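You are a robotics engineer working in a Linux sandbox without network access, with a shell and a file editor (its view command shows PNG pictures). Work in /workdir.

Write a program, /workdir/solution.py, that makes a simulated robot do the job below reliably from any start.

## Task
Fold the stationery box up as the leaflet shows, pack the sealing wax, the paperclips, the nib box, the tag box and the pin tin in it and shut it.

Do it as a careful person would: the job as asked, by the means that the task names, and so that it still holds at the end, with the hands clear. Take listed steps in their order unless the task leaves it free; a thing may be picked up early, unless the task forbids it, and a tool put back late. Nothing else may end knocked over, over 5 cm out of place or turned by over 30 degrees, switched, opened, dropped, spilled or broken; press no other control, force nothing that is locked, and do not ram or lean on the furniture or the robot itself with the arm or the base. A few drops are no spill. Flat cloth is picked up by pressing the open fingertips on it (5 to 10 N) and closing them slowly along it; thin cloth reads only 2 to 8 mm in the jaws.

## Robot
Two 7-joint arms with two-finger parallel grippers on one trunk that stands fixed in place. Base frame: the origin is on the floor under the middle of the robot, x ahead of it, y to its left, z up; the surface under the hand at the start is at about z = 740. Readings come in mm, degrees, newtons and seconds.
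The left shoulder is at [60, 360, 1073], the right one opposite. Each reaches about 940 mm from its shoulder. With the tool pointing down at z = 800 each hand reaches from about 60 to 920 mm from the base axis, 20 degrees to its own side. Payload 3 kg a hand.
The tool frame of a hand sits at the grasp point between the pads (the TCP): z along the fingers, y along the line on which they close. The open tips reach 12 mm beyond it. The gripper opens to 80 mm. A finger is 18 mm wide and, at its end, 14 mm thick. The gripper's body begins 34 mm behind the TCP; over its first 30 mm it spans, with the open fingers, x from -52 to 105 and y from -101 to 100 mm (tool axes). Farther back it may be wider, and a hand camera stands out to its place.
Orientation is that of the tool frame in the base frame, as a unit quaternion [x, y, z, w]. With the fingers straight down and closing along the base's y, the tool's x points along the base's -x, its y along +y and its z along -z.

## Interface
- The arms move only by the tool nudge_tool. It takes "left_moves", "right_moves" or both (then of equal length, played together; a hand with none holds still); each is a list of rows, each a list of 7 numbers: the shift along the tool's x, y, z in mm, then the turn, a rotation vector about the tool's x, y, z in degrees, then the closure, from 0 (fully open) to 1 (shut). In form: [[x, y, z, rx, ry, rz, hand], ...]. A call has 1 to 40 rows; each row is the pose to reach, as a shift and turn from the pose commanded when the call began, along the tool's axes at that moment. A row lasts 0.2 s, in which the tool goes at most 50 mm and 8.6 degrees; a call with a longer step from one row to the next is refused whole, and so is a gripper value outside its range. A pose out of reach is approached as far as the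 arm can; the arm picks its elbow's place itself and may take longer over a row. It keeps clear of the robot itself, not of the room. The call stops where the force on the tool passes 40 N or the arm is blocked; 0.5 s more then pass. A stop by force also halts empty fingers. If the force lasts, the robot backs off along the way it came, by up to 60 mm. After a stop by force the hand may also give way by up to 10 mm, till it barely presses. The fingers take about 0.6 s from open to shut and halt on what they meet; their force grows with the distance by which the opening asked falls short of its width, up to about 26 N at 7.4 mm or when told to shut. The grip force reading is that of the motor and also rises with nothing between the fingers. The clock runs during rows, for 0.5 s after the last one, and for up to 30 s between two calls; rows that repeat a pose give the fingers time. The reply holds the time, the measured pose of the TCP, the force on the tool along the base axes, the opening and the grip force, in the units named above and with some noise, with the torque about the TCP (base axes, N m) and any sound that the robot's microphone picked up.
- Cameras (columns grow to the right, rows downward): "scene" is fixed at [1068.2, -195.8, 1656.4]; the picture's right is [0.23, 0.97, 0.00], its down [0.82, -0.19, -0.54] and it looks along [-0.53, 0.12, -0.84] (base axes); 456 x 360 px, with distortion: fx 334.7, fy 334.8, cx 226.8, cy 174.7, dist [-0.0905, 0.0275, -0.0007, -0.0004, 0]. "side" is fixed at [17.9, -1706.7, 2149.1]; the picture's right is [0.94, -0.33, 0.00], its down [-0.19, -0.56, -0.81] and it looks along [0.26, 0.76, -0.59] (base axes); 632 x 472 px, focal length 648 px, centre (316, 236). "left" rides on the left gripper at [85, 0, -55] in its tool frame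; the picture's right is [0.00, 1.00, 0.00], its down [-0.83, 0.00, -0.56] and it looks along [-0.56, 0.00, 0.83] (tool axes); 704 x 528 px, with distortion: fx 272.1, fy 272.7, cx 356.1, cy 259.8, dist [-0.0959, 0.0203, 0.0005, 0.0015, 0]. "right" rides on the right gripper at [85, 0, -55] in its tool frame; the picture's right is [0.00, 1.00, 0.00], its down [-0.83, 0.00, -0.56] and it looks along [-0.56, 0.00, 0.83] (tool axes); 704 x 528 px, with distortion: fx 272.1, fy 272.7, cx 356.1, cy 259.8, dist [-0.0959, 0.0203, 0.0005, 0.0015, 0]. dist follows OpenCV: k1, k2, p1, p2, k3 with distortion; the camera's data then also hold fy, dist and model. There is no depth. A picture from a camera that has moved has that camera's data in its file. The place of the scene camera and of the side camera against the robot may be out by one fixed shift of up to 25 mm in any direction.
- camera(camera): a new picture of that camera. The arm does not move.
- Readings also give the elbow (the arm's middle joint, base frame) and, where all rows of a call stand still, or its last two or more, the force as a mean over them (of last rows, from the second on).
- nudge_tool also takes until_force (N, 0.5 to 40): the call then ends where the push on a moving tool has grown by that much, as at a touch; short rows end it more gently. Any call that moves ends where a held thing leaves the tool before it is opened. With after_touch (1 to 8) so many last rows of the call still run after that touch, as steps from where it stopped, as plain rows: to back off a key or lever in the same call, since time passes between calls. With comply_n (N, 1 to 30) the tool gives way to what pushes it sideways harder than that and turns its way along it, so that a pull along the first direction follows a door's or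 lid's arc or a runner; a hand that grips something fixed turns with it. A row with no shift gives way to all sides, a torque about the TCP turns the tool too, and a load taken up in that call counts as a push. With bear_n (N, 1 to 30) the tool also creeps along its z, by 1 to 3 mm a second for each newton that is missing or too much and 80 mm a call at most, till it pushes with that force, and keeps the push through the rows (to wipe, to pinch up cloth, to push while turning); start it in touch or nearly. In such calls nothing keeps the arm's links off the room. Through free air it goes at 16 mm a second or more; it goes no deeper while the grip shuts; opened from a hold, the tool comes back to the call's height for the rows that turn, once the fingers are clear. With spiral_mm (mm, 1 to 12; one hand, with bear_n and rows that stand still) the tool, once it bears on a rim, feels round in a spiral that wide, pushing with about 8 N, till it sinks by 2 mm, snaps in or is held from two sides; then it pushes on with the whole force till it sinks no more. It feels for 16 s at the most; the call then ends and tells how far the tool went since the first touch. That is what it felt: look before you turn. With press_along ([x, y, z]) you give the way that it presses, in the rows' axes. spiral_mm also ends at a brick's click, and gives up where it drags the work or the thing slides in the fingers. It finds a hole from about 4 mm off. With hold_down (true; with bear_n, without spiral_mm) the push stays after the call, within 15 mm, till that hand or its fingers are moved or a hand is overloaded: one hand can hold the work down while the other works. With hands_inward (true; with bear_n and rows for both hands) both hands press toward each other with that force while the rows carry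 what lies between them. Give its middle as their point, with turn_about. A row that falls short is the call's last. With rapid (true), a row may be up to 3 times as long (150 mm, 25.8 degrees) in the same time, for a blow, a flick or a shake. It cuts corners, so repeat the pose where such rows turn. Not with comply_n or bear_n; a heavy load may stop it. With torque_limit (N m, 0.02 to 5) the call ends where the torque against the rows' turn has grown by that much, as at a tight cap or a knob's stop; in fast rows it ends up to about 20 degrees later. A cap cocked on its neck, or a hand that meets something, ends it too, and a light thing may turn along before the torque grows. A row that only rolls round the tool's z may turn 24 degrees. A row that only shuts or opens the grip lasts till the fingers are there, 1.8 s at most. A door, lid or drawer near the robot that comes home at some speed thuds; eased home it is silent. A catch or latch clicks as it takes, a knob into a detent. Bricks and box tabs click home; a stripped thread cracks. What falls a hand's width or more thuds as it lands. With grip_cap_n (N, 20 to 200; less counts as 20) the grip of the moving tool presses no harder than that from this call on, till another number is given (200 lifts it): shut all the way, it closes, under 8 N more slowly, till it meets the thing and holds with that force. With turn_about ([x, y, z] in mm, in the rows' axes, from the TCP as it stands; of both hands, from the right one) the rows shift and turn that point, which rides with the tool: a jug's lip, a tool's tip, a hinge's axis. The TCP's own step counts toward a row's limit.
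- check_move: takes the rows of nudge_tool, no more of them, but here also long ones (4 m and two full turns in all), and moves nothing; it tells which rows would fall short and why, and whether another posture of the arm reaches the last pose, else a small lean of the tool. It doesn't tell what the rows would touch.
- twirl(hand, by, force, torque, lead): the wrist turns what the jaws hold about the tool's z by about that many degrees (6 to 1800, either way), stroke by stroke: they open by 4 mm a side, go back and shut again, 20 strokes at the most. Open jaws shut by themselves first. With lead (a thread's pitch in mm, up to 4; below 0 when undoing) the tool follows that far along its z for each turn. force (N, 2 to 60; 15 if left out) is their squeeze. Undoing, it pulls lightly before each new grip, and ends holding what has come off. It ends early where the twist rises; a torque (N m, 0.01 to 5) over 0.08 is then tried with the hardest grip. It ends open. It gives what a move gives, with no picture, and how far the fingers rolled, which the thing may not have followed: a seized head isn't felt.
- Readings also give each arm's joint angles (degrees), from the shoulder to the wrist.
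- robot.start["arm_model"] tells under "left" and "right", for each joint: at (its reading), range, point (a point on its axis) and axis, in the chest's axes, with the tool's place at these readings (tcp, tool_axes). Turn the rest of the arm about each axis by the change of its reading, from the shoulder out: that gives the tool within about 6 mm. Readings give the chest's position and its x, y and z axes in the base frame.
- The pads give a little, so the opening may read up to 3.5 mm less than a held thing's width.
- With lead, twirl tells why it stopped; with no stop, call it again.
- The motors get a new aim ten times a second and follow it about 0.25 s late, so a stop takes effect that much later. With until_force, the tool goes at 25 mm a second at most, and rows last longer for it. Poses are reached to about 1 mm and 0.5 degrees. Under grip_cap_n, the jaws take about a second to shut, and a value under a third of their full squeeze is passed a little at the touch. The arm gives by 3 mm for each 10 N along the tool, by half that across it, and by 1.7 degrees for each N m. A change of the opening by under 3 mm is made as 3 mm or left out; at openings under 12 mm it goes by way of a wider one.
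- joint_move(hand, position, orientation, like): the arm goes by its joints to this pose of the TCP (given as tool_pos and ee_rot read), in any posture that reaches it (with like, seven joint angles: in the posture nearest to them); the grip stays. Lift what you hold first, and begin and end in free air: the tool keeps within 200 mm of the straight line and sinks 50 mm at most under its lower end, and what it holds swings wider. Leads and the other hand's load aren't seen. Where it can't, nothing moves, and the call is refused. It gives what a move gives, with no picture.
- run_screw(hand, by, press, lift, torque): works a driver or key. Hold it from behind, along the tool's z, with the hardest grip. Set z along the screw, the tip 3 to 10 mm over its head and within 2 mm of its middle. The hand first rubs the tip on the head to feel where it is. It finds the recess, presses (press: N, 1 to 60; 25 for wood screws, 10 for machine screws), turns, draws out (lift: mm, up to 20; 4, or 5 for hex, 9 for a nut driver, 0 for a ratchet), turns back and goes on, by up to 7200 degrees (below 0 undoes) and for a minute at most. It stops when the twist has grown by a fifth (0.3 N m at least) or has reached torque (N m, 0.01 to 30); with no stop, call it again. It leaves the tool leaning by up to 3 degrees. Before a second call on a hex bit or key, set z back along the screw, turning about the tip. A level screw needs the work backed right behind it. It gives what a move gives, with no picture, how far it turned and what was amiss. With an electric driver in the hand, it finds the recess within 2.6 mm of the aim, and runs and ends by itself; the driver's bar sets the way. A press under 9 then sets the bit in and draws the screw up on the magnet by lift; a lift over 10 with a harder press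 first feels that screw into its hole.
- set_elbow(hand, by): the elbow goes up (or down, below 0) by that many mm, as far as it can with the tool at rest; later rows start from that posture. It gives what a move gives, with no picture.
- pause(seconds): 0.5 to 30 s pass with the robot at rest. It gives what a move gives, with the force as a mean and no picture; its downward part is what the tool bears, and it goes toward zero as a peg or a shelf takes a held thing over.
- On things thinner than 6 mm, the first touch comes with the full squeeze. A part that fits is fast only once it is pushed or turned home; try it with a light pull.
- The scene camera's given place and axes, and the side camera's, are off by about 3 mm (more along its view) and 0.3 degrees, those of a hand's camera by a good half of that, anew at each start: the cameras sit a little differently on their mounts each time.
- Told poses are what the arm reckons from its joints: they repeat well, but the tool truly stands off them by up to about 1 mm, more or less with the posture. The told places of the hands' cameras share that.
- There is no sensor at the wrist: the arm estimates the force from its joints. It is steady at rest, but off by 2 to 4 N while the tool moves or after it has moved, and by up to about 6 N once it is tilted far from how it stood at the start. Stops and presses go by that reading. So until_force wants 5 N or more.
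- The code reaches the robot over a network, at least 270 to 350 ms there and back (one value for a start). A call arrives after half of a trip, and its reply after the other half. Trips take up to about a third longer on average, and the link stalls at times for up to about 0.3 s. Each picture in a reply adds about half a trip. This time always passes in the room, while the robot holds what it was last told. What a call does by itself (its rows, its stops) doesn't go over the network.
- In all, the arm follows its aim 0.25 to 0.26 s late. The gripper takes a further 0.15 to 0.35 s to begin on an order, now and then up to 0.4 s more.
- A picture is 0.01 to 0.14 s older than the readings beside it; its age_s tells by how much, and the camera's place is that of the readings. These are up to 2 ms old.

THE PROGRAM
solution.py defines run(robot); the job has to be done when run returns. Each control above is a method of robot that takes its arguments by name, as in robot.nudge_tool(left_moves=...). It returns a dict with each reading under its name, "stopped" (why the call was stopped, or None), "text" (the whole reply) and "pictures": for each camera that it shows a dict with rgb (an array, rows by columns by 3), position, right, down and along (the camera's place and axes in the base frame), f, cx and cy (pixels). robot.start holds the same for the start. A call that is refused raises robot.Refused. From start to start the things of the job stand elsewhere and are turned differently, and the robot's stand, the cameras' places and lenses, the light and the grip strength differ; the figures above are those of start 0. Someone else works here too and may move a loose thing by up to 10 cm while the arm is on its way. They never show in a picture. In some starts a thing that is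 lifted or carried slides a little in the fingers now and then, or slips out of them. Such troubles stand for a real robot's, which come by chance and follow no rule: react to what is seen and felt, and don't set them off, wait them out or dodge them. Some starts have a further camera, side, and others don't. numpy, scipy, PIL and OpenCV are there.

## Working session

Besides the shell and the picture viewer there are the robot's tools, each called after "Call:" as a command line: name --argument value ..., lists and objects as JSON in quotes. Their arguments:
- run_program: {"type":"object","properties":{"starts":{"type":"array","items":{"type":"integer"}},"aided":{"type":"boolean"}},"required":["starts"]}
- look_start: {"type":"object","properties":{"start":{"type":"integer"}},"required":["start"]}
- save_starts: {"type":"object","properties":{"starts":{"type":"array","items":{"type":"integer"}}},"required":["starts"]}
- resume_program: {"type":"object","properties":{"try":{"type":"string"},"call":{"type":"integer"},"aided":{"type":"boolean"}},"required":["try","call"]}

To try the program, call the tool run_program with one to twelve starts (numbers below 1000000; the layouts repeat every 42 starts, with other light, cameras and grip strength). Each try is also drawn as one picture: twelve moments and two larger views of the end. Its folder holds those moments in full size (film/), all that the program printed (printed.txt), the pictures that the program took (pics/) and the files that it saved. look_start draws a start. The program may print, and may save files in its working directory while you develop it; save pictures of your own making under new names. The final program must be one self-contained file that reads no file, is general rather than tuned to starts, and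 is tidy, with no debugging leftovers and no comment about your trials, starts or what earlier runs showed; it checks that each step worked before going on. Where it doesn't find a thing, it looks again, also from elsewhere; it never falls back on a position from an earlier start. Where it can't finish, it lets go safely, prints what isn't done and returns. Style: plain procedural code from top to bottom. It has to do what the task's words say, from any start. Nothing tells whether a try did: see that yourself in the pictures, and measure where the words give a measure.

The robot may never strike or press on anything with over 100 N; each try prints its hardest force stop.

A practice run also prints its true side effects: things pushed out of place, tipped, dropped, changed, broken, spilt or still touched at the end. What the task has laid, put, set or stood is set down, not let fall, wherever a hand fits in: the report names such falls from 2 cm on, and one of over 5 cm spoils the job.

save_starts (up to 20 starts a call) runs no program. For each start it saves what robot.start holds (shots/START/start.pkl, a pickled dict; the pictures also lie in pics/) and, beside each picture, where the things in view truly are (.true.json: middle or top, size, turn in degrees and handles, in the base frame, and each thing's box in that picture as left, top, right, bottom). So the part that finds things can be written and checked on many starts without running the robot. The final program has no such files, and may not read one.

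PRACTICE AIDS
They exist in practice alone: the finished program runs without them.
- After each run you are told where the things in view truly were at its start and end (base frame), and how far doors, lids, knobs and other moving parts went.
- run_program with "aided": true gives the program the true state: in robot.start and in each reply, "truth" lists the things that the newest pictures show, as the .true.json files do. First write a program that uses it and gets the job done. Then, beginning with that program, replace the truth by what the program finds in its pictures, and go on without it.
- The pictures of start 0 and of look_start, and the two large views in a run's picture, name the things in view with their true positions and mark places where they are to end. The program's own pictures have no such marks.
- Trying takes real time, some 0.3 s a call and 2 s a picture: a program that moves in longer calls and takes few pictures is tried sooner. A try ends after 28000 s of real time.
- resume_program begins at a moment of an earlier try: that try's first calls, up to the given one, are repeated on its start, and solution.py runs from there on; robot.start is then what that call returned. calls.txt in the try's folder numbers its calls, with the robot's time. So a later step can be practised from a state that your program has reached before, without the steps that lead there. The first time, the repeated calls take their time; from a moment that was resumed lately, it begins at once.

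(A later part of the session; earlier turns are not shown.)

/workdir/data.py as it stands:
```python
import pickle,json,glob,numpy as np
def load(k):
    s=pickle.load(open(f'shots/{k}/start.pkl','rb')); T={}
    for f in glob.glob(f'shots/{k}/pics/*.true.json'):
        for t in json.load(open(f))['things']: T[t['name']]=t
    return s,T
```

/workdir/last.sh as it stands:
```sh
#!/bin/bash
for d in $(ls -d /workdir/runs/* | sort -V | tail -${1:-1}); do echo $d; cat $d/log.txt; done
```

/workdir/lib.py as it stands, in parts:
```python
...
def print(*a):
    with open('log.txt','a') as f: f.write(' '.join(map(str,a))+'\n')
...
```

Call:
run_program --starts '[85,87,91,106,107,112,122,124,99,103]' --aided true

```text
start 85: the program ran to its end; ended at 18 s after 11 calls; force stops 0; side effects: none; picture: runs/072_start85/film.png
truly, at the start (base frame, mm): stationery box middle [680.0, 249.0, 741.0], turned 123.0 degrees; sealing wax middle [653.0, -180.0, 749.0], turned -36.0 degrees; stationery box inside top [679.0, 249.0, 743.0], turned 123.0 degrees; paperclips middle [541.0, -265.0, 750.0], turned 150.0 degrees; nib box middle [599.0, 535.0, 749.0], turned -177.0 degrees; tag box middle [812.0, 535.0, 749.0], turned -45.0 degrees; pin tin middle [738.0, -334.0, 750.0], turned 60.0 degrees; stationery box right back ear middle [526.0, 293.0, 741.0], turned to 0.0 degrees (shut 90.0, open 0.0); stationery box right side middle [614.0, 351.0, 741.0], turned to 0.0 degrees (shut 90.0, open 0.0); stationery box back wall middle [592.0, 192.0, 741.0], turned to -0.0 degrees (shut 90.0, open 0.0); stationery box right lid wing middle [444.0, 228.0, 741.0], turned to 0.0 degrees (shut 90.0, open 0.0); stationery box left lid wing middle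 [565.0, 43.0, 741.0], turned to 0.0 degrees (shut 90.0, open 0.0); stationery box right front ear middle [704.0, 409.0, 741.0], turned to -0.0 degrees (shut 90.0, open 0.0); stationery box lid middle [507.0, 137.0, 741.0], turned to -0.0 degrees (shut 90.0, open 0.0); stationery box front wall middle [769.0, 307.0, 741.0], turned to -0.0 degrees (shut 90.0, open 0.0); stationery box left back ear middle [658.0, 91.0, 741.0], turned to 0.0 degrees (shut 90.0, open 0.0)
truly, at the end (base frame, mm): stationery box middle [680.0, 249.0, 741.0], turned 123.0 degrees; sealing wax middle [653.0, -180.0, 749.0], turned -36.0 degrees; stationery box inside top [679.0, 249.0, 743.0], turned 123.0 degrees; paperclips middle [541.0, -265.0, 750.0], turned 150.0 degrees; nib box middle [599.0, 535.0, 749.0], turned -177.0 degrees; tag box middle [812.0, 535.0, 749.0], turned -45.0 degrees; pin tin middle [738.0, -334.0, 750.0], turned 60.0 degrees; stationery box right back ear middle [526.0, 293.0, 741.0], turned to 0.0 degrees (shut 90.0, open 0.0); stationery box right lid wing middle [444.0, 228.0, 741.0], turned to 0.0 degrees (shut 90.0, open 0.0); stationery box back wall middle [592.0, 192.0, 741.0], turned to -0.0 degrees (shut 90.0, open 0.0); stationery box lid middle [507.0, 137.0, 741.0], turned to -0.0 degrees (shut 90.0, open 0.0); stationery box right side middle [614.0, 351.0, 741.0], turned to 0.0 degrees (shut 90.0, open 0.0); stationery box lid flap middle [427.0, 84.0, 741.0], turned to -0.0 degrees (shut 90.0, open 0.0); stationery box left lid wing middle [565.0, 43.0, 741.0], turned to 0.0 degrees (shut 90.0, open 0.0); stationery box left back ear middle [658.0, 91.0, 741.0], turned to 0.0 degrees (shut 90.0, open 0.0); stationery box left side middle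 [746.0, 148.0, 741.0], turned to 0.0 degrees (shut 90.0, open 0.0)
truly, parts that move: stationery box right back ear turns from 90 (shut) to 0 (open) degrees: 0 at the start, 0 to 0 on the way, 0 at the end; stationery box right side turns from 90 (shut) to 0 (open) degrees: 0 at the start, 0 to 0 on the way, 0 at the end; stationery box back wall turns from 90 (shut) to 0 (open) degrees: -0 at the start, -0 to -0 on the way, -0 at the end; stationery box right lid wing turns from 90 (shut) to 0 (open) degrees: 0 at the start, 0 to 0 on the way, 0 at the end; stationery box left lid wing turns from 90 (shut) to 0 (open) degrees: 0 at the start, 0 to 0 on the way, 0 at the end; stationery box right front ear turns from 90 (shut) to 0 (open) degrees: -0 at the start, -0 to -0 on the way, -0 at the end; stationery box lid turns from 90 (shut) to 0 (open) degrees: -0 at the start, -0 to -0 on the way, -0 at the end; stationery box front wall turns from 90 (shut) to 0 (open) degrees: -0 at the start, -0 to -0 on the way, -0 at the end

start 87: the program ran to its end; ended at 18 s after 11 calls; force stops 0; side effects: none; picture: runs/072_start87/film.png
truly, at the start (base frame, mm): stationery box middle [676.0, 169.0, 741.0], turned 29.0 degrees; sealing wax middle [701.0, -332.0, 749.0], turned 177.0 degrees; stationery box inside top [675.0, 170.0, 743.0], turned 29.0 degrees; paperclips middle [773.0, -80.0, 750.0], turned -127.0 degrees; nib box middle [646.0, 643.0, 749.0], turned 86.0 degrees; tag box middle [772.0, 431.0, 749.0], turned -64.0 degrees; pin tin middle [783.0, -214.0, 750.0], turned 59.0 degrees; stationery box left lid wing middle [478.0, 298.0, 741.0], turned to 0.0 degrees (shut 90.0, open 0.0); stationery box lid middle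 [576.0, 349.0, 741.0], turned to 0.0 degrees (shut 90.0, open 0.0); stationery box back wall middle [625.0, 261.0, 741.0], turned to -0.0 degrees (shut 90.0, open 0.0); stationery box left back ear middle [520.0, 202.0, 741.0], turned to 0.0 degrees (shut 90.0, open 0.0); stationery box lid flap middle [529.0, 433.0, 741.0], turned to 0.0 degrees (shut 90.0, open 0.0); stationery box left side middle [570.0, 110.0, 741.0], turned to 0.0 degrees (shut 90.0, open 0.0); stationery box right lid wing middle [671.0, 405.0, 741.0], turned to 0.0 degrees (shut 90.0, open 0.0); stationery box right back ear middle [730.0, 319.0, 741.0], turned to 0.0 degrees (shut 90.0, open 0.0); stationery box left front ear middle [623.0, 16.0, 741.0], turned to -0.0 degrees (shut 90.0, open 0.0)
truly, at the end (base frame, mm): stationery box middle [676.0, 169.0, 741.0], turned 29.0 degrees; sealing wax middle [701.0, -332.0, 749.0], turned 177.0 degrees; stationery box inside top [675.0, 170.0, 743.0], turned 29.0 degrees; paperclips middle [773.0, -80.0, 750.0], turned -127.0 degrees; nib box middle [646.0, 643.0, 749.0], turned 86.0 degrees; tag box middle [772.0, 431.0, 749.0], turned -64.0 degrees; pin tin middle [783.0, -214.0, 750.0], turned 59.0 degrees; stationery box left back ear middle [520.0, 202.0, 741.0], turned to 0.0 degrees (shut 90.0, open 0.0); stationery box left lid wing middle [478.0, 298.0, 741.0], turned to 0.0 degrees (shut 90.0, open 0.0); stationery box back wall middle [625.0, 261.0, 741.0], turned to -0.0 degrees (shut 90.0, open 0.0); stationery box left side middle [570.0, 110.0, 741.0], turned to 0.0 degrees (shut 90.0, open 0.0); stationery box lid middle [576.0, 349.0, 741.0], turned to 0.0 degrees (shut 90.0, open 0.0); stationery box lid flap middle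 [529.0, 433.0, 741.0], turned to 0.0 degrees (shut 90.0, open 0.0); stationery box right back ear middle [730.0, 319.0, 741.0], turned to 0.0 degrees (shut 90.0, open 0.0); stationery box right lid wing middle [671.0, 405.0, 741.0], turned to 0.0 degrees (shut 90.0, open 0.0); stationery box left front ear middle [623.0, 16.0, 741.0], turned to -0.0 degrees (shut 90.0, open 0.0)
truly, parts that move: stationery box left lid wing turns from 90 (shut) to 0 (open) degrees: 0 at the start, 0 to 0 on the way, 0 at the end; stationery box lid turns from 90 (shut) to 0 (open) degrees: 0 at the start, 0 to 0 on the way, 0 at the end; stationery box back wall turns from 90 (shut) to 0 (open) degrees: -0 at the start, -0 to -0 on the way, -0 at the end; stationery box left back ear turns from 90 (shut) to 0 (open) degrees: 0 at the start, 0 to 0 on the way, 0 at the end; stationery box lid flap turns from 90 (shut) to 0 (open) degrees: 0 at the start, 0 to 0 on the way, 0 at the end; stationery box left side turns from 90 (shut) to 0 (open) degrees: 0 at the start, 0 to 0 on the way, 0 at the end; stationery box right lid wing turns from 90 (shut) to 0 (open) degrees: 0 at the start, 0 to 0 on the way, 0 at the end; stationery box right back ear turns from 90 (shut) to 0 (open) degrees: 0 at the start, 0 to 0 on the way, 0 at the end

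start 91: the program ran to its end; ended at 18 s after 11 calls; force stops 0; side effects: none; picture: runs/072_start91/film.png
truly, at the start (base frame, mm): stationery box middle [711.0, 138.0, 741.0], turned -6.0 degrees; sealing wax middle [811.0, -219.0, 749.0], turned -163.0 degrees; stationery box inside top [711.0, 139.0, 743.0], turned -6.0 degrees; paperclips middle [651.0, -172.0, 750.0], turned -55.0 degrees; nib box middle [541.0, 619.0, 749.0], turned -79.0 degrees; tag box middle [550.0, 499.0, 749.0], turned 140.0 degrees; pin tin middle [819.0, -110.0, 750.0], turned -7.0 degrees; stationery box inner wall middle [694.0, -22.0, 741.0], turned to 0.0 degrees (shut 90.0, open 0.0); stationery box wall top middle [697.0, 5.0, 741.0], turned to -0.0 degrees (shut 90.0, open 0.0); stationery box left lid wing middle [623.0, 357.0, 741.0], turned to 0.0 degrees (shut 90.0, open 0.0); stationery box front wall middle [700.0, 32.0, 741.0], turned to -0.0 degrees (shut 90.0, open 0.0); stationery box left front ear middle [580.0, 43.0, 741.0], turned to -0.0 degrees (shut 90.0, open 0.0); stationery box left back ear middle [602.0, 255.0, 741.0], turned to 0.0 degrees (shut 90.0, open 0.0); stationery box right front ear middle [820.0, 18.0, 741.0], turned to -0.0 degrees (shut 90.0, open 0.0); stationery box lid flap middle [743.0, 438.0, 741.0], turned to 0.0 degrees (shut 90.0, open 0.0); stationery box lid middle [732.0, 343.0, 741.0], turned to 0.0 degrees (shut 90.0, open 0.0)
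truly, at the end (base frame, mm): stationery box middle [711.0, 138.0, 741.0], turned -6.0 degrees; sealing wax middle [811.0, -219.0, 749.0], turned -163.0 degrees; stationery box inside top [711.0, 139.0, 743.0], turned -6.0 degrees; paperclips middle [651.0, -172.0, 750.0], turned -55.0 degrees; nib box middle [541.0, 619.0, 749.0], turned -79.0 degrees; tag box middle [550.0, 499.0, 749.0], turned 140.0 degrees; pin tin middle [819.0, -110.0, 750.0], turned -7.0 degrees; stationery box left back ear middle [602.0, 255.0, 741.0], turned to 0.0 degrees (shut 90.0, open 0.0); stationery box left side middle [591.0, 150.0, 741.0], turned to 0.0 degrees (shut 90.0, open 0.0); stationery box left lid wing middle [623.0, 357.0, 741.0], turned to 0.0 degrees (shut 90.0, open 0.0); stationery box left front ear middle [580.0, 43.0, 741.0], turned to -0.0 degrees (shut 90.0, open 0.0); stationery box back wall middle [722.0, 243.0, 741.0], turned to -0.0 degrees (shut 90.0, open 0.0); stationery box lid middle [732.0, 343.0, 741.0], turned to 0.0 degrees (shut 90.0, open 0.0); stationery box front wall middle [700.0, 32.0, 741.0], turned to -0.0 degrees (shut 90.0, open 0.0); stationery box inner wall middle [694.0, -22.0, 741.0], turned to 0.0 degrees (shut 90.0, open 0.0); stationery box wall top middle [697.0, 5.0, 741.0], turned to -0.0 degrees (shut 90.0, open 0.0)
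truly, parts that move: stationery box inner wall turns from 90 (shut) to 0 (open) degrees: 0 at the start, 0 to 0 on the way, 0 at the end; stationery box wall top turns from 90 (shut) to 0 (open) degrees: -0 at the start, -0 to -0 on the way, -0 at the end; stationery box left lid wing turns from 90 (shut) to 0 (open) degrees: 0 at the start, 0 to 0 on the way, 0 at the end; stationery box front wall turns from 90 (shut) to 0 (open) degrees: -0 at the start, -0 to -0 on the way, -0 at the end; stationery box left front ear turns from 90 (shut) to 0 (open) degrees: -0 at the start, -0 to -0 on the way, -0 at the end; stationery box left back ear turns from 90 (shut) to 0 (open) degrees: 0 at the start, 0 to 0 on the way, 0 at the end; stationery box right front ear turns from 90 (shut) to 0 (open) degrees: -0 at the start, -0 to -0 on the way, -0 at the end; stationery box lid flap turns from 90 (shut) to 0 (open) degrees: 0 at the start, 0 to 0 on the way, 0 at the end

start 106: the program ran to its end; ended at 20 s after 11 calls; force stops 0; side effects: none; picture: runs/072_start106/film.png
truly, at the start (base frame, mm): stationery box middle [700.0, -35.0, 741.0], turned -12.0 degrees; sealing wax middle [564.0, -255.0, 749.0], turned 148.0 degrees; stationery box inside top [700.0, -33.0, 743.0], turned -12.0 degrees; paperclips middle [721.0, -416.0, 750.0], turned -105.0 degrees; nib box middle [564.0, 213.0, 749.0], turned -131.0 degrees; tag box middle [637.0, 330.0, 749.0], turned -32.0 degrees; pin tin middle [539.0, -340.0, 750.0], turned -161.0 degrees; stationery box left lid wing middle [636.0, 193.0, 741.0], turned to 0.0 degrees (shut 90.0, open 0.0); stationery box left back ear middle [604.0, 93.0, 741.0], turned to 0.0 degrees (shut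 90.0, open 0.0); stationery box inner wall middle [666.0, -191.0, 741.0], turned to 0.0 degrees (shut 90.0, open 0.0); stationery box wall top middle [672.0, -165.0, 741.0], turned to -0.0 degrees (shut 90.0, open 0.0); stationery box lid middle [743.0, 167.0, 741.0], turned to 0.0 degrees (shut 90.0, open 0.0); stationery box back wall middle [722.0, 69.0, 741.0], turned to -0.0 degrees (shut 90.0, open 0.0); stationery box left side middle [582.0, -9.0, 741.0], turned to 0.0 degrees (shut 90.0, open 0.0); stationery box front wall middle [678.0, -138.0, 741.0], turned to -0.0 degrees (shut 90.0, open 0.0); stationery box left front ear middle [559.0, -114.0, 741.0], turned to -0.0 degrees (shut 90.0, open 0.0)
truly, at the end (base frame, mm): stationery box middle [700.0, -35.0, 741.0], turned -12.0 degrees; sealing wax middle [564.0, -255.0, 749.0], turned 148.0 degrees; stationery box inside top [700.0, -33.0, 743.0], turned -12.0 degrees; paperclips middle [721.0, -416.0, 750.0], turned -105.0 degrees; nib box middle [564.0, 213.0, 749.0], turned -131.0 degrees; tag box middle [637.0, 330.0, 749.0], turned -32.0 degrees; pin tin middle [539.0, -340.0, 750.0], turned -161.0 degrees; stationery box left front ear middle [559.0, -114.0, 741.0], turned to -0.0 degrees (shut 90.0, open 0.0); stationery box left lid wing middle [636.0, 193.0, 741.0], turned to 0.0 degrees (shut 90.0, open 0.0); stationery box inner wall middle [666.0, -191.0, 741.0], turned to 0.0 degrees (shut 90.0, open 0.0); stationery box left back ear middle [604.0, 93.0, 741.0], turned to 0.0 degrees (shut 90.0, open 0.0); stationery box wall top middle [672.0, -165.0, 741.0], turned to -0.0 degrees (shut 90.0, open 0.0); stationery box front wall middle [678.0, -138.0, 741.0], turned to -0.0 degrees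 (shut 90.0, open 0.0); stationery box left side middle [582.0, -9.0, 741.0], turned to 0.0 degrees (shut 90.0, open 0.0); stationery box lid middle [743.0, 167.0, 741.0], turned to 0.0 degrees (shut 90.0, open 0.0); stationery box lid flap middle [764.0, 261.0, 741.0], turned to 0.0 degrees (shut 90.0, open 0.0)
truly, parts that move: stationery box left lid wing turns from 90 (shut) to 0 (open) degrees: 0 at the start, 0 to 0 on the way, 0 at the end; stationery box left back ear turns from 90 (shut) to 0 (open) degrees: 0 at the start, 0 to 0 on the way, 0 at the end; stationery box inner wall turns from 90 (shut) to 0 (open) degrees: 0 at the start, 0 to 0 on the way, 0 at the end; stationery box wall top turns from 90 (shut) to 0 (open) degrees: -0 at the start, -0 to -0 on the way, -0 at the end; stationery box lid turns from 90 (shut) to 0 (open) degrees: 0 at the start, 0 to 0 on the way, 0 at the end; stationery box back wall turns from 90 (shut) to 0 (open) degrees: -0 at the start, -0 to -0 on the way, -0 at the end; stationery box left side turns from 90 (shut) to 0 (open) degrees: 0 at the start, 0 to 0 on the way, 0 at the end; stationery box front wall turns from 90 (shut) to 0 (open) degrees: -0 at the start, -0 to -0 on the way, -0 at the end

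start 107: the program ran to its end; ended at 18 s after 11 calls; force stops 0; side effects: none; picture: runs/072_start107/film.png
truly, at the start (base frame, mm): stationery box middle [579.0, 39.0, 741.0], turned 52.0 degrees; sealing wax middle [591.0, -209.0, 749.0], turned -142.0 degrees; stationery box inside top [577.0, 40.0, 743.0], turned 52.0 degrees; paperclips middle [744.0, -204.0, 750.0], turned 159.0 degrees; nib box middle [425.0, 371.0, 749.0], turned -15.0 degrees; tag box middle [655.0, 451.0, 749.0], turned -156.0 degrees; pin tin middle [784.0, -289.0, 750.0], turned -58.0 degrees; stationery box right lid wing middle [482.0, 255.0, 741.0], turned to 0.0 degrees (shut 90.0, open 0.0); stationery box lid middle [416.0, 166.0, 741.0], turned to -0.0 degrees (shut 90.0, open 0.0); stationery box right back ear middle [570.0, 199.0, 741.0], turned to 0.0 degrees (shut 90.0, open 0.0); stationery box lid flap middle [341.0, 225.0, 741.0], turned to 0.0 degrees (shut 90.0, open 0.0); stationery box back wall middle [495.0, 104.0, 741.0], turned to -0.0 degrees (shut 90.0, open 0.0); stationery box left lid wing middle [346.0, 81.0, 741.0], turned to 0.0 degrees (shut 90.0, open 0.0); stationery box right side middle [653.0, 134.0, 741.0], turned to 0.0 degrees (shut 90.0, open 0.0); stationery box left front ear middle [589.0, -122.0, 741.0], turned to -0.0 degrees (shut 90.0, open 0.0); stationery box left back ear middle [422.0, 9.0, 741.0], turned to 0.0 degrees (shut 90.0, open 0.0)
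truly, at the end (base frame, mm): stationery box middle [579.0, 39.0, 741.0], turned 52.0 degrees; sealing wax middle [591.0, -209.0, 749.0], turned -142.0 degrees; stationery box inside top [577.0, 40.0, 743.0], turned 52.0 degrees; paperclips middle [744.0, -204.0, 750.0], turned 159.0 degrees; nib box middle [425.0, 371.0, 749.0], turned -15.0 degrees; tag box middle [655.0, 451.0, 749.0], turned -156.0 degrees; pin tin middle [784.0, -289.0, 750.0], turned -58.0 degrees; stationery box right lid wing middle [482.0, 255.0, 741.0], turned to 0.0 degrees (shut 90.0, open 0.0); stationery box right back ear middle [570.0, 199.0, 741.0], turned to 0.0 degrees (shut 90.0, open 0.0); stationery box lid middle [416.0, 166.0, 741.0], turned to -0.0 degrees (shut 90.0, open 0.0); stationery box left front ear middle [589.0, -122.0, 741.0], turned to -0.0 degrees (shut 90.0, open 0.0); stationery box back wall middle [495.0, 104.0, 741.0], turned to -0.0 degrees (shut 90.0, open 0.0); stationery box right side middle [653.0, 134.0, 741.0], turned to 0.0 degrees (shut 90.0, open 0.0); stationery box left side middle [504.0, -56.0, 741.0], turned to 0.0 degrees (shut 90.0, open 0.0); stationery box lid flap middle [341.0, 225.0, 741.0], turned to 0.0 degrees (shut 90.0, open 0.0); stationery box left lid wing middle [346.0, 81.0, 741.0], turned to 0.0 degrees (shut 90.0, open 0.0)
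truly, parts that move: stationery box right lid wing turns from 90 (shut) to 0 (open) degrees: 0 at the start, 0 to 0 on the way, 0 at the end; stationery box lid turns from 90 (shut) to 0 (open) degrees: -0 at the start, -0 to -0 on the way, -0 at the end; stationery box right back ear turns from 90 (shut) to 0 (open) degrees: 0 at the start, 0 to 0 on the way, 0 at the end; stationery box lid flap turns from 90 (shut) to 0 (open) degrees: 0 at the start, 0 to 0 on the way, 0 at the end; stationery box back wall turns from 90 (shut) to 0 (open) degrees: -0 at the start, -0 to -0 on the way, -0 at the end; stationery box left lid wing turns from 90 (shut) to 0 (open) degrees: 0 at the start, 0 to 0 on the way, 0 at the end; stationery box right side turns from 90 (shut) to 0 (open) degrees: 0 at the start, 0 to 0 on the way, 0 at the end; stationery box left front ear turns from 90 (shut) to 0 (open) degrees: -0 at the start, -0 to -0 on the way, -0 at the end

start 112: the program ran to its end; ended at 20 s after 11 calls; force stops 0; side effects: none; picture: runs/072_start112/film.png
truly, at the start (base frame, mm): stationery box middle [597.0, 123.0, 741.0], turned 45.0 degrees; sealing wax middle [731.0, -171.0, 749.0], turned -132.0 degrees; stationery box inside top [596.0, 124.0, 743.0], turned 45.0 degrees; paperclips middle [817.0, -26.0, 750.0], turned 73.0 degrees; nib box middle [521.0, 522.0, 749.0], turned 109.0 degrees; tag box middle [625.0, 570.0, 749.0], turned -93.0 degrees; pin tin middle [554.0, -112.0, 750.0], turned -149.0 degrees; stationery box right lid wing middle [529.0, 350.0, 741.0], turned to 0.0 degrees (shut 90.0, open 0.0); stationery box right back ear middle [609.0, 283.0, 741.0], turned to 0.0 degrees (shut 90.0, open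 0.0); stationery box lid middle [452.0, 270.0, 741.0], turned to -0.0 degrees (shut 90.0, open 0.0); stationery box lid flap middle [385.0, 338.0, 741.0], turned to 0.0 degrees (shut 90.0, open 0.0); stationery box back wall middle [523.0, 198.0, 741.0], turned to -0.0 degrees (shut 90.0, open 0.0); stationery box right side middle [683.0, 208.0, 741.0], turned to 0.0 degrees (shut 90.0, open 0.0); stationery box left lid wing middle [371.0, 195.0, 741.0], turned to 0.0 degrees (shut 90.0, open 0.0); stationery box left back ear middle [437.0, 113.0, 741.0], turned to 0.0 degrees (shut 90.0, open 0.0); stationery box right front ear middle [758.0, 131.0, 741.0], turned to -0.0 degrees (shut 90.0, open 0.0)
truly, at the end (base frame, mm): stationery box middle [597.0, 123.0, 741.0], turned 45.0 degrees; sealing wax middle [731.0, -171.0, 749.0], turned -132.0 degrees; stationery box inside top [596.0, 124.0, 743.0], turned 45.0 degrees; paperclips middle [817.0, -26.0, 750.0], turned 73.0 degrees; nib box middle [521.0, 522.0, 749.0], turned 109.0 degrees; tag box middle [625.0, 570.0, 749.0], turned -93.0 degrees; pin tin middle [554.0, -112.0, 750.0], turned -149.0 degrees; stationery box back wall middle [523.0, 198.0, 741.0], turned to -0.0 degrees (shut 90.0, open 0.0); stationery box lid middle [452.0, 270.0, 741.0], turned to -0.0 degrees (shut 90.0, open 0.0); stationery box right back ear middle [609.0, 283.0, 741.0], turned to 0.0 degrees (shut 90.0, open 0.0); stationery box right lid wing middle [529.0, 350.0, 741.0], turned to 0.0 degrees (shut 90.0, open 0.0); stationery box left back ear middle [437.0, 113.0, 741.0], turned to 0.0 degrees (shut 90.0, open 0.0); stationery box left lid wing middle [371.0, 195.0, 741.0], turned to 0.0 degrees (shut 90.0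, open 0.0); stationery box right side middle [683.0, 208.0, 741.0], turned to 0.0 degrees (shut 90.0, open 0.0); stationery box lid flap middle [385.0, 338.0, 741.0], turned to 0.0 degrees (shut 90.0, open 0.0); stationery box left side middle [511.0, 38.0, 741.0], turned to 0.0 degrees (shut 90.0, open 0.0)
truly, parts that move: stationery box right lid wing turns from 90 (shut) to 0 (open) degrees: 0 at the start, 0 to 0 on the way, 0 at the end; stationery box right back ear turns from 90 (shut) to 0 (open) degrees: 0 at the start, 0 to 0 on the way, 0 at the end; stationery box lid turns from 90 (shut) to 0 (open) degrees: -0 at the start, -0 to -0 on the way, -0 at the end; stationery box lid flap turns from 90 (shut) to 0 (open) degrees: 0 at the start, 0 to 0 on the way, 0 at the end; stationery box back wall turns from 90 (shut) to 0 (open) degrees: -0 at the start, -0 to -0 on the way, -0 at the end; stationery box right side turns from 90 (shut) to 0 (open) degrees: 0 at the start, 0 to 0 on the way, 0 at the end; stationery box left lid wing turns from 90 (shut) to 0 (open) degrees: 0 at the start, 0 to 0 on the way, 0 at the end; stationery box left back ear turns from 90 (shut) to 0 (open) degrees: 0 at the start, 0 to 0 on the way, 0 at the end

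start 122: the program ran to its end; ended at 19 s after 11 calls; force stops 0; side effects: none; picture: runs/072_start122/film.png
truly, at the start (base frame, mm): stationery box middle [559.0, 320.0, 741.0], turned 170.0 degrees; sealing wax middle [617.0, -60.0, 749.0], turned 21.0 degrees; stationery box inside top [558.0, 319.0, 743.0], turned 170.0 degrees; paperclips middle [460.0, -64.0, 750.0], turned -83.0 degrees; nib box middle [657.0, 584.0, 749.0], turned -90.0 degrees; tag box middle [456.0, 565.0, 749.0], turned -29.0 degrees; pin tin middle [483.0, -297.0, 750.0], turned -143.0 degrees; stationery box lid flap middle [505.0, 23.0, 741.0], turned to 0.0 degrees (shut 90.0, open 0.0); stationery box lid middle [522.0, 117.0, 741.0], turned to 0.0 degrees (shut 90.0, open 0.0); stationery box right lid wing middle [413.0, 134.0, 741.0], turned to 0.0 degrees (shut 90.0, open 0.0); stationery box left lid wing middle [630.0, 95.0, 741.0], turned to 0.0 degrees (shut 90.0, open 0.0); stationery box right side middle [440.0, 342.0, 741.0], turned to 0.0 degrees (shut 90.0, open 0.0); stationery box right front ear middle [459.0, 448.0, 741.0], turned to -0.0 degrees (shut 90.0, open 0.0); stationery box front wall middle [578.0, 424.0, 741.0], turned to -0.0 degrees (shut 90.0, open 0.0); stationery box back wall middle [540.0, 216.0, 741.0], turned to -0.0 degrees (shut 90.0, open 0.0); stationery box wall top middle [582.0, 451.0, 741.0], turned to -0.0 degrees (shut 90.0, open 0.0)
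truly, at the end (base frame, mm): stationery box middle [559.0, 320.0, 741.0], turned 170.0 degrees; sealing wax middle [617.0, -60.0, 749.0], turned 21.0 degrees; stationery box inside top [558.0, 319.0, 743.0], turned 170.0 degrees; paperclips middle [460.0, -64.0, 750.0], turned -83.0 degrees; nib box middle [657.0, 584.0, 749.0], turned -90.0 degrees; tag box middle [456.0, 565.0, 749.0], turned -29.0 degrees; pin tin middle [483.0, -297.0, 750.0], turned -143.0 degrees; stationery box back wall middle [540.0, 216.0, 741.0], turned to -0.0 degrees (shut 90.0, open 0.0); stationery box right back ear middle [421.0, 238.0, 741.0], turned to 0.0 degrees (shut 90.0, open 0.0); stationery box lid middle [522.0, 117.0, 741.0], turned to 0.0 degrees (shut 90.0, open 0.0); stationery box right side middle [440.0, 342.0, 741.0], turned to 0.0 degrees (shut 90.0, open 0.0); stationery box left back ear middle [658.0, 195.0, 741.0], turned to 0.0 degrees (shut 90.0, open 0.0); stationery box right lid wing middle [413.0, 134.0, 741.0], turned to 0.0 degrees (shut 90.0, open 0.0); stationery box left side middle [677.0, 299.0, 741.0], turned to 0.0 degrees (shut 90.0, open 0.0); stationery box left lid wing middle [630.0, 95.0, 741.0], turned to 0.0 degrees (shut 90.0, open 0.0); stationery box front wall middle [578.0, 424.0, 741.0], turned to -0.0 degrees (shut 90.0, open 0.0)
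truly, parts that move: stationery box lid flap turns from 90 (shut) to 0 (open) degrees: 0 at the start, 0 to 0 on the way, 0 at the end; stationery box lid turns from 90 (shut) to 0 (open) degrees: 0 at the start, 0 to 0 on the way, 0 at the end; stationery box right lid wing turns from 90 (shut) to 0 (open) degrees: 0 at the start, 0 to 0 on the way, 0 at the end; stationery box left lid wing turns from 90 (shut) to 0 (open) degrees: 0 at the start, 0 to 0 on the way, 0 at the end; stationery box right side turns from 90 (shut) to 0 (open) degrees: 0 at the start, 0 to 0 on the way, 0 at the end; stationery box right front ear turns from 90 (shut) to 0 (open) degrees: -0 at the start, -0 to -0 on the way, -0 at the end; stationery box front wall turns from 90 (shut) to 0 (open) degrees: -0 at the start, -0 to -0 on the way, -0 at the end; stationery box back wall turns from 90 (shut) to 0 (open) degrees: -0 at the start, -0 to -0 on the way, -0 at the end

start 124: the program ran to its end; ended at 18 s after 11 calls; force stops 0; side effects: none; picture: runs/072_start124/film.png
truly, at the start (base frame, mm): stationery box middle [678.0, -5.0, 741.0], turned 33.0 degrees; sealing wax middle [658.0, -252.0, 749.0], turned 104.0 degrees; stationery box inside top [677.0, -4.0, 743.0], turned 33.0 degrees; paperclips middle [755.0, -266.0, 750.0], turned 157.0 degrees; nib box middle [626.0, 412.0, 749.0], turned -143.0 degrees; tag box middle [717.0, 535.0, 749.0], turned -70.0 degrees; pin tin middle [898.0, -131.0, 750.0], turned -55.0 degrees; stationery box lid middle [564.0, 167.0, 741.0], turned to -0.0 degrees (shut 90.0, open 0.0); stationery box lid flap middle [511.0, 247.0, 741.0], turned to 0.0 degrees (shut 90.0, open 0.0); stationery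 box right lid wing middle [655.0, 230.0, 741.0], turned to 0.0 degrees (shut 90.0, open 0.0); stationery box left front ear middle [636.0, -161.0, 741.0], turned to -0.0 degrees (shut 90.0, open 0.0); stationery box left lid wing middle [470.0, 109.0, 741.0], turned to 0.0 degrees (shut 90.0, open 0.0); stationery box back wall middle [619.0, 83.0, 741.0], turned to -0.0 degrees (shut 90.0, open 0.0); stationery box right back ear middle [720.0, 149.0, 741.0], turned to 0.0 degrees (shut 90.0, open 0.0); stationery box left back ear middle [519.0, 16.0, 741.0], turned to 0.0 degrees (shut 90.0, open 0.0); stationery box left side middle [577.0, -72.0, 741.0], turned to 0.0 degrees (shut 90.0, open 0.0)
truly, at the end (base frame, mm): stationery box middle [678.0, -5.0, 741.0], turned 33.0 degrees; sealing wax middle [658.0, -252.0, 749.0], turned 104.0 degrees; stationery box inside top [677.0, -4.0, 743.0], turned 33.0 degrees; paperclips middle [755.0, -266.0, 750.0], turned 157.0 degrees; nib box middle [626.0, 412.0, 749.0], turned -143.0 degrees; tag box middle [717.0, 535.0, 749.0], turned -70.0 degrees; pin tin middle [898.0, -131.0, 750.0], turned -55.0 degrees; stationery box lid flap middle [511.0, 247.0, 741.0], turned to 0.0 degrees (shut 90.0, open 0.0); stationery box lid middle [564.0, 167.0, 741.0], turned to -0.0 degrees (shut 90.0, open 0.0); stationery box left lid wing middle [470.0, 109.0, 741.0], turned to 0.0 degrees (shut 90.0, open 0.0); stationery box left front ear middle [636.0, -161.0, 741.0], turned to -0.0 degrees (shut 90.0, open 0.0); stationery box right lid wing middle [655.0, 230.0, 741.0], turned to 0.0 degrees (shut 90.0, open 0.0); stationery box left side middle [577.0, -72.0, 741.0], turned to 0.0 degrees (shut 90.0, open 0.0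); stationery box back wall middle [619.0, 83.0, 741.0], turned to -0.0 degrees (shut 90.0, open 0.0); stationery box left back ear middle [519.0, 16.0, 741.0], turned to 0.0 degrees (shut 90.0, open 0.0); stationery box right back ear middle [720.0, 149.0, 741.0], turned to 0.0 degrees (shut 90.0, open 0.0)
truly, parts that move: stationery box lid turns from 90 (shut) to 0 (open) degrees: -0 at the start, -0 to -0 on the way, -0 at the end; stationery box lid flap turns from 90 (shut) to 0 (open) degrees: 0 at the start, 0 to 0 on the way, 0 at the end; stationery box right lid wing turns from 90 (shut) to 0 (open) degrees: 0 at the start, 0 to 0 on the way, 0 at the end; stationery box left front ear turns from 90 (shut) to 0 (open) degrees: -0 at the start, -0 to -0 on the way, -0 at the end; stationery box left lid wing turns from 90 (shut) to 0 (open) degrees: 0 at the start, 0 to 0 on the way, 0 at the end; stationery box back wall turns from 90 (shut) to 0 (open) degrees: -0 at the start, -0 to -0 on the way, -0 at the end; stationery box right back ear turns from 90 (shut) to 0 (open) degrees: 0 at the start, 0 to 0 on the way, 0 at the end; stationery box left back ear turns from 90 (shut) to 0 (open) degrees: 0 at the start, 0 to 0 on the way, 0 at the end

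start 99: the program ran to its end; ended at 19 s after 11 calls; force stops 0; side effects: none; picture: runs/072_start99/film.png
truly, at the start (base frame, mm): stationery box middle [580.0, -117.0, 741.0], turned -29.0 degrees; sealing wax middle [554.0, -418.0, 749.0], turned -172.0 degrees; stationery box inside top [581.0, -116.0, 743.0], turned -29.0 degrees; paperclips middle [705.0, -311.0, 750.0], turned -70.0 degrees; nib box middle [637.0, 257.0, 749.0], turned -5.0 degrees; tag box middle [746.0, 338.0, 749.0], turned -128.0 degrees; pin tin middle [446.0, -322.0, 750.0], turned -169.0 degrees; stationery box left lid wing middle [584.0, 119.0, 741.0], turned to 0.0 degrees (shut 90.0, open 0.0); stationery box left back ear middle [525.0, 33.0, 741.0], turned to 0.0 degrees (shut 90.0, open 0.0); stationery box lid middle [679.0, 63.0, 741.0], turned to 0.0 degrees (shut 90.0, open 0.0); stationery box inner wall middle [503.0, -258.0, 741.0], turned to 0.0 degrees (shut 90.0, open 0.0); stationery box right front ear middle [634.0, -269.0, 741.0], turned to -0.0 degrees (shut 90.0, open 0.0); stationery box wall top middle [516.0, -234.0, 741.0], turned to -0.0 degrees (shut 90.0, open 0.0); stationery box lid flap middle [726.0, 148.0, 741.0], turned to 0.0 degrees (shut 90.0, open 0.0); stationery box back wall middle [631.0, -25.0, 741.0], turned to -0.0 degrees (shut 90.0, open 0.0); stationery box front wall middle [529.0, -210.0, 741.0], turned to -0.0 degrees (shut 90.0, open 0.0)
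truly, at the end (base frame, mm): stationery box middle [580.0, -117.0, 741.0], turned -29.0 degrees; sealing wax middle [554.0, -418.0, 749.0], turned -172.0 degrees; stationery box inside top [581.0, -116.0, 743.0], turned -29.0 degrees; paperclips middle [705.0, -311.0, 750.0], turned -70.0 degrees; nib box middle [637.0, 257.0, 749.0], turned -5.0 degrees; tag box middle [746.0, 338.0, 749.0], turned -128.0 degrees; pin tin middle [446.0, -322.0, 750.0], turned -169.0 degrees; stationery box wall top middle [516.0, -234.0, 741.0], turned to -0.0 degrees (shut 90.0, open 0.0); stationery box front wall middle [529.0, -210.0, 741.0], turned to -0.0 degrees (shut 90.0, open 0.0); stationery box inner wall middle [503.0, -258.0, 741.0], turned to 0.0 degrees (shut 90.0, open 0.0); stationery box right front ear middle [634.0, -269.0, 741.0], turned to -0.0 degrees (shut 90.0, open 0.0); stationery box left front ear middle [423.0, -153.0, 741.0], turned to -0.0 degrees (shut 90.0, open 0.0); stationery box left lid wing middle [584.0, 119.0, 741.0], turned to 0.0 degrees (shut 90.0, open 0.0); stationery box right side middle [686.0, -175.0, 741.0], turned to 0.0 degrees (shut 90.0, open 0.0); stationery box left side middle [474.0, -59.0, 741.0], turned to 0.0 degrees (shut 90.0, open 0.0); stationery box left back ear middle [525.0, 33.0, 741.0], turned to 0.0 degrees (shut 90.0, open 0.0)
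truly, parts that move: stationery box left lid wing turns from 90 (shut) to 0 (open) degrees: 0 at the start, 0 to 0 on the way, 0 at the end; stationery box left back ear turns from 90 (shut) to 0 (open) degrees: 0 at the start, 0 to 0 on the way, 0 at the end; stationery box lid turns from 90 (shut) to 0 (open) degrees: 0 at the start, 0 to 0 on the way, 0 at the end; stationery box inner wall turns from 90 (shut) to 0 (open) degrees: 0 at the start, 0 to 0 on the way, 0 at the end; stationery box right front ear turns from 90 (shut) to 0 (open) degrees: -0 at the start, -0 to -0 on the way, -0 at the end; stationery box wall top turns from 90 (shut) to 0 (open) degrees: -0 at the start, -0 to -0 on the way, -0 at the end; stationery box lid flap turns from 90 (shut) to 0 (open) degrees: 0 at the start, 0 to 0 on the way, 0 at the end; stationery box back wall turns from 90 (shut) to 0 (open) degrees: -0 at the start, -0 to -0 on the way, -0 at the end

start 103: the program ran to its end; ended at 18 s after 11 calls; force stops 0; side effects: none; picture: runs/072_start103/film.png
truly, at the start (base frame, mm): stationery box middle [538.0, 103.0, 741.0], turned -148.0 degrees; sealing wax middle [459.0, -236.0, 749.0], turned 155.0 degrees; stationery box inside top [539.0, 102.0, 743.0], turned -148.0 degrees; paperclips middle [653.0, -477.0, 750.0], turned -116.0 degrees; nib box middle [564.0, 382.0, 749.0], turned -99.0 degrees; tag box middle [438.0, 386.0, 749.0], turned -154.0 degrees; pin tin middle [454.0, -364.0, 750.0], turned 80.0 degrees; stationery box right lid wing middle [556.0, -133.0, 741.0], turned to 0.0 degrees (shut 90.0, open 0.0); stationery box left front ear middle [583.0, 259.0, 741.0], turned to -0.0 degrees (shut 90.0,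 open 0.0); stationery box lid flap middle [699.0, -152.0, 741.0], turned to 0.0 degrees (shut 90.0, open 0.0); stationery box left side middle [641.0, 168.0, 741.0], turned to 0.0 degrees (shut 90.0, open 0.0); stationery box front wall middle [482.0, 193.0, 741.0], turned to -0.0 degrees (shut 90.0, open 0.0); stationery box lid middle [648.0, -71.0, 741.0], turned to 0.0 degrees (shut 90.0, open 0.0); stationery box wall top middle [468.0, 216.0, 741.0], turned to -0.0 degrees (shut 90.0, open 0.0); stationery box inner wall middle [453.0, 239.0, 741.0], turned to 0.0 degrees (shut 90.0, open 0.0); stationery box right back ear middle [493.0, -50.0, 741.0], turned to 0.0 degrees (shut 90.0, open 0.0)
truly, at the end (base frame, mm): stationery box middle [538.0, 103.0, 741.0], turned -148.0 degrees; sealing wax middle [459.0, -236.0, 749.0], turned 155.0 degrees; stationery box inside top [539.0, 102.0, 743.0], turned -148.0 degrees; paperclips middle [653.0, -477.0, 750.0], turned -116.0 degrees; nib box middle [564.0, 382.0, 749.0], turned -99.0 degrees; tag box middle [438.0, 386.0, 749.0], turned -154.0 degrees; pin tin middle [454.0, -364.0, 750.0], turned 80.0 degrees; stationery box front wall middle [482.0, 193.0, 741.0], turned to -0.0 degrees (shut 90.0, open 0.0); stationery box wall top middle [468.0, 216.0, 741.0], turned to -0.0 degrees (shut 90.0, open 0.0); stationery box inner wall middle [453.0, 239.0, 741.0], turned to 0.0 degrees (shut 90.0, open 0.0); stationery box left front ear middle [583.0, 259.0, 741.0], turned to -0.0 degrees (shut 90.0, open 0.0); stationery box right lid wing middle [556.0, -133.0, 741.0], turned to 0.0 degrees (shut 90.0, open 0.0); stationery box left side middle [641.0, 168.0, 741.0], turned to 0.0 degrees (shut 90.0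, open 0.0); stationery box right front ear middle [379.0, 130.0, 741.0], turned to -0.0 degrees (shut 90.0, open 0.0); stationery box right back ear middle [493.0, -50.0, 741.0], turned to 0.0 degrees (shut 90.0, open 0.0); stationery box lid flap middle [699.0, -152.0, 741.0], turned to 0.0 degrees (shut 90.0, open 0.0)
truly, parts that move: stationery box right lid wing turns from 90 (shut) to 0 (open) degrees: 0 at the start, 0 to 0 on the way, 0 at the end; stationery box left front ear turns from 90 (shut) to 0 (open) degrees: -0 at the start, -0 to -0 on the way, -0 at the end; stationery box lid flap turns from 90 (shut) to 0 (open) degrees: 0 at the start, 0 to 0 on the way, 0 at the end; stationery box left side turns from 90 (shut) to 0 (open) degrees: 0 at the start, 0 to 0 on the way, 0 at the end; stationery box front wall turns from 90 (shut) to 0 (open) degrees: -0 at the start, -0 to -0 on the way, -0 at the end; stationery box lid turns from 90 (shut) to 0 (open) degrees: 0 at the start, 0 to 0 on the way, 0 at the end; stationery box wall top turns from 90 (shut) to 0 (open) degrees: -0 at the start, -0 to -0 on the way, -0 at the end; stationery box inner wall turns from 90 (shut) to 0 (open) degrees: 0 at the start, 0 to 0 on the way, 0 at the end
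```

```bash
cd /workdir && ./last.sh 1; ls runs/072_start85/pics
```

```text
/workdir/runs/072_start124
left [6.8, -22.6, 0.0, 139.3, 0.0, 63.3, 6.9] [15.1, 365.1, 1396.1] [479.6, 309.5, 1090.2]
right [11.2, -17.4, 10.0, 134.3, 3.4, 62.9, 19.3] [40.0, -349.0, 1399.1] [479.7, -190.4, 1090.2]
left [10.2, -4.7, 5.6, 138.7, 0.6, 46.0, 15.4] [113.9, 342.0, 1395.1] [519.9, 230.0, 980.1]
right [8.3, -4.7, 7.5, 138.7, 0.9, 46.0, 15.1] [113.1, -341.0, 1395.0] [519.8, -230.0, 980.2]
left [5.7, 2.2, -1.5, 123.7, 0.3, 54.3, -85.9] [154.0, 352.9, 1386.0] [599.8, 319.7, 1020.4]
right [8.6, 5.8, 8.1, 119.2, -1.1, 55.3, -72.7] [170.1, -332.2, 1378.9] [600.1, -200.1, 1020.2]
14.8 [-0.5, -5.0, 16.2, 138.9, 1.9, 45.7, 14.3] [111.0, 336.9, 1394.9] [519.7, 230.2, 980.2] [0.0, 1.0, 0.0, 0.002] None
17.8 [-3.1, -4.9, 18.9, 138.8, 1.9, 45.8, 14.5] [112.2, -335.9, 1395.0] [519.9, -230.0, 979.6] [0.001, 1.0, -0.002, 0.001] None
t: 17.8
left_tool_pos: [520.0, 230.2, 980.0]
left_ee_rot: [0.001, 1.0, -0.001, 0.002]
left_force: [0.4, 0.0, -1.0]
left_moment: [0.12, 0.13, 0.09]
left_grip_width: 80.0
left_grip_force: 0.2
left_joint angles: [-0.5, -4.9, 16.2, 138.8, 1.9, 45.7, 14.3]
left_elbow: [112.1, 337.0, 1394.7]
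right_tool_pos: [519.9, -230.0, 979.6]
right_ee_rot: [0.001, 1.0, -0.002, 0.001]
right_force: [-0.4, 1.7, 0.0]
right_moment: [0.07, 0.01, 0.0]
right_grip_width: 80.0
right_grip_force: 0.1
right_joint angles: [-3.1, -4.9, 18.9, 138.8, 1.9, 45.8, 14.5]
right_elbow: [112.2, -335.9, 1395.0]
chest position: [0.2, -0.3, 1073.1]
chest axes: [[1.0, -0.0001, -0.0002], [0.0001, 1.0, 0.0001], [0.0002, -0.0001, 1.0]]
000_left.json
000_left.png
000_right.json
000_right.png
000_scene.json
000_scene.png
000_side.json
000_side.png
002_left.json
002_left.png
003_right.json
003_right.png
006_left.json
006_left.png
007_right.json
007_right.png
010_left.json
010_left.png
011_right.json
011_right.png
```

```bash
cd /workdir
cat >> data.py <<'E'
import cv2
def pic(path):
    c=json.load(open(path[:-4]+'.json')); c={k:(np.array(v) if isinstance(v,list) else v) for k,v in c.items()}
    c['rgb']=cv2.imread(path)[...,::-1].copy(); return c
def hand_pics(d): return sorted(glob.glob(d+'/pics/*_left.png')+glob.glob(d+'/pics/*_right.png'))
def proj(cam,P):
    d=P-np.array(cam['position']); x=d@np.array(cam['right']);y=d@np.array(cam['down']);z=d@np.array(cam['along'])
    x=x/z;y=y/z
    k1,k2,p1,p2,k3=cam.get('dist',[0]*5); r2=x*x+y*y; f=1+k1*r2+k2*r2**2
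    return (x*f+2*p1*x*y+p2*(r2+2*x*x))*cam['f']+cam['cx'],(y*f+p1*(r2+2*y*y)+2*p2*x*y)*cam.get('fy',cam['f'])+cam['cy']
def true_pose(T):
    P={'':(0,0),' back wall':(0,81.5),' front wall':(0,-81.5),' left side':(-96.5,0),' right side':(96.5,0),' lid':(0,129.5),' lid flap':(0,282.7),' wall top':(0,-129.7),' inner wall':(0,-136.4)}
    n=[k for k in P if 'stationery box'+k in T]
    a=np.array([P[k] for k in n],float); b=np.array([T['stationery box'+k]['pivot' if k else 'centre'][:2] for k in n],float)
    a0=a-a.mean(0);b0=b-b.mean(0); y=np.arctan2((a0[:,0]*b0[:,1]-a0[:,1]*b0[:,0]).sum(),(a0*b0).sum())
    c=b.mean(0)-np.array([[np.cos(y),-np.sin(y)],[np.sin(y),np.cos(y)]])@a.mean(0)
    return np.array([*c,np.degrees(y)])
E
python3 - <<'E'
from data import *
tiles={}
for k in range(46):
    s,T=load(k)
    for n,h in(('sealing wax','right'),('paperclips','right'),('pin tin','right'),('nib box','left'),('tag box','left')):
        t=T[n]; cam=s['pictures'][h]; y=np.radians(t['yaw'])
        u,v=np.meshgrid(np.arange(-55,55),np.arange(-35,35))
        P=np.array([*t['centre'][:2],t['foot_top_z'][1]])+u[...,None]*np.array([np.cos(y),np.sin(y),0])-v[...,None]*np.array([-np.sin(y),np.cos(y),0])
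        mx,my=proj(cam,P)
        if mx.min()>0 and mx.max()<704 and my.min()>0 and my.max()<335: tiles.setdefault(n,[]).append(cv2.remap(cam['rgb'],mx.astype('f4'),my.astype('f4'),cv2.INTER_LINEAR))
rows=[]
for n,v in tiles.items():
    H=[]
    for t in v:
        q=cv2.cvtColor(t[22:48,42:68],cv2.COLOR_RGB2HSV).reshape(-1,3).astype(float); q=q[q[:,1]>np.percentile(q[:,1],55)]
        H.append([np.median((q[:,0]*2+30)%360-30),np.median(q[:,1])/255,np.median(q[:,2])])
    print(n,len(v),np.round(np.min(H,0),2),np.round(np.max(H,0),2))
    rows.append(np.hstack(v[:16]))
cv2.imwrite('pics/m6.png',np.vstack(rows)[...,::-1])
A=[];B=[]
for k in range(46):
    s,T=load(k)
    for h in('left','right'):
        q=cv2.cvtColor(cv2.GaussianBlur(s['pictures'][h]['rgb'][:335].astype('f4')/255,(0,0),1),cv2.COLOR_RGB2HSV).reshape(-1,3)
        a=q[(abs(q[:,0]-180)<30)&(q[:,1]>.25)]; A.append([*np.percentile(a[:,0],[2,50,98]),*np.percentile(a[:,1],[2,50,98]),*np.percentile(a[:,2],[2,50])])
        a=q[(abs(q[:,0]-32)<12)&(q[:,1]>.3)&(q[:,2]>.3)]
        if len(a)>5000: B.append(np.median(a,0))
print(np.round(np.min(A,0),2),np.round(np.max(A,0),2)); print(np.round(np.min(B,0),2),np.round(np.max(B,0),2))
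E
```

```text
sealing wax 40 [  0.     0.63 113.  ] [  6.     0.83 180.  ]
paperclips 40 [94.    0.31 76.  ] [146.     0.52 179.  ]
pin tin 37 [258.    0.3 103. ] [300.     0.68 175.  ]
nib box 41 [ 40.     0.69 128.  ] [ 48.     0.87 207.5 ]
tag box 37 [220.     0.57  74.  ] [224.     0.79 155.  ]
[150.16 153.57 161.56   0.25   0.27   0.34   0.17   0.26] [185.85 189.65 209.75   0.32   0.44   0.54   0.49   0.58]
[29.25  0.3   0.5 ] [42.33  0.5   0.88]
```

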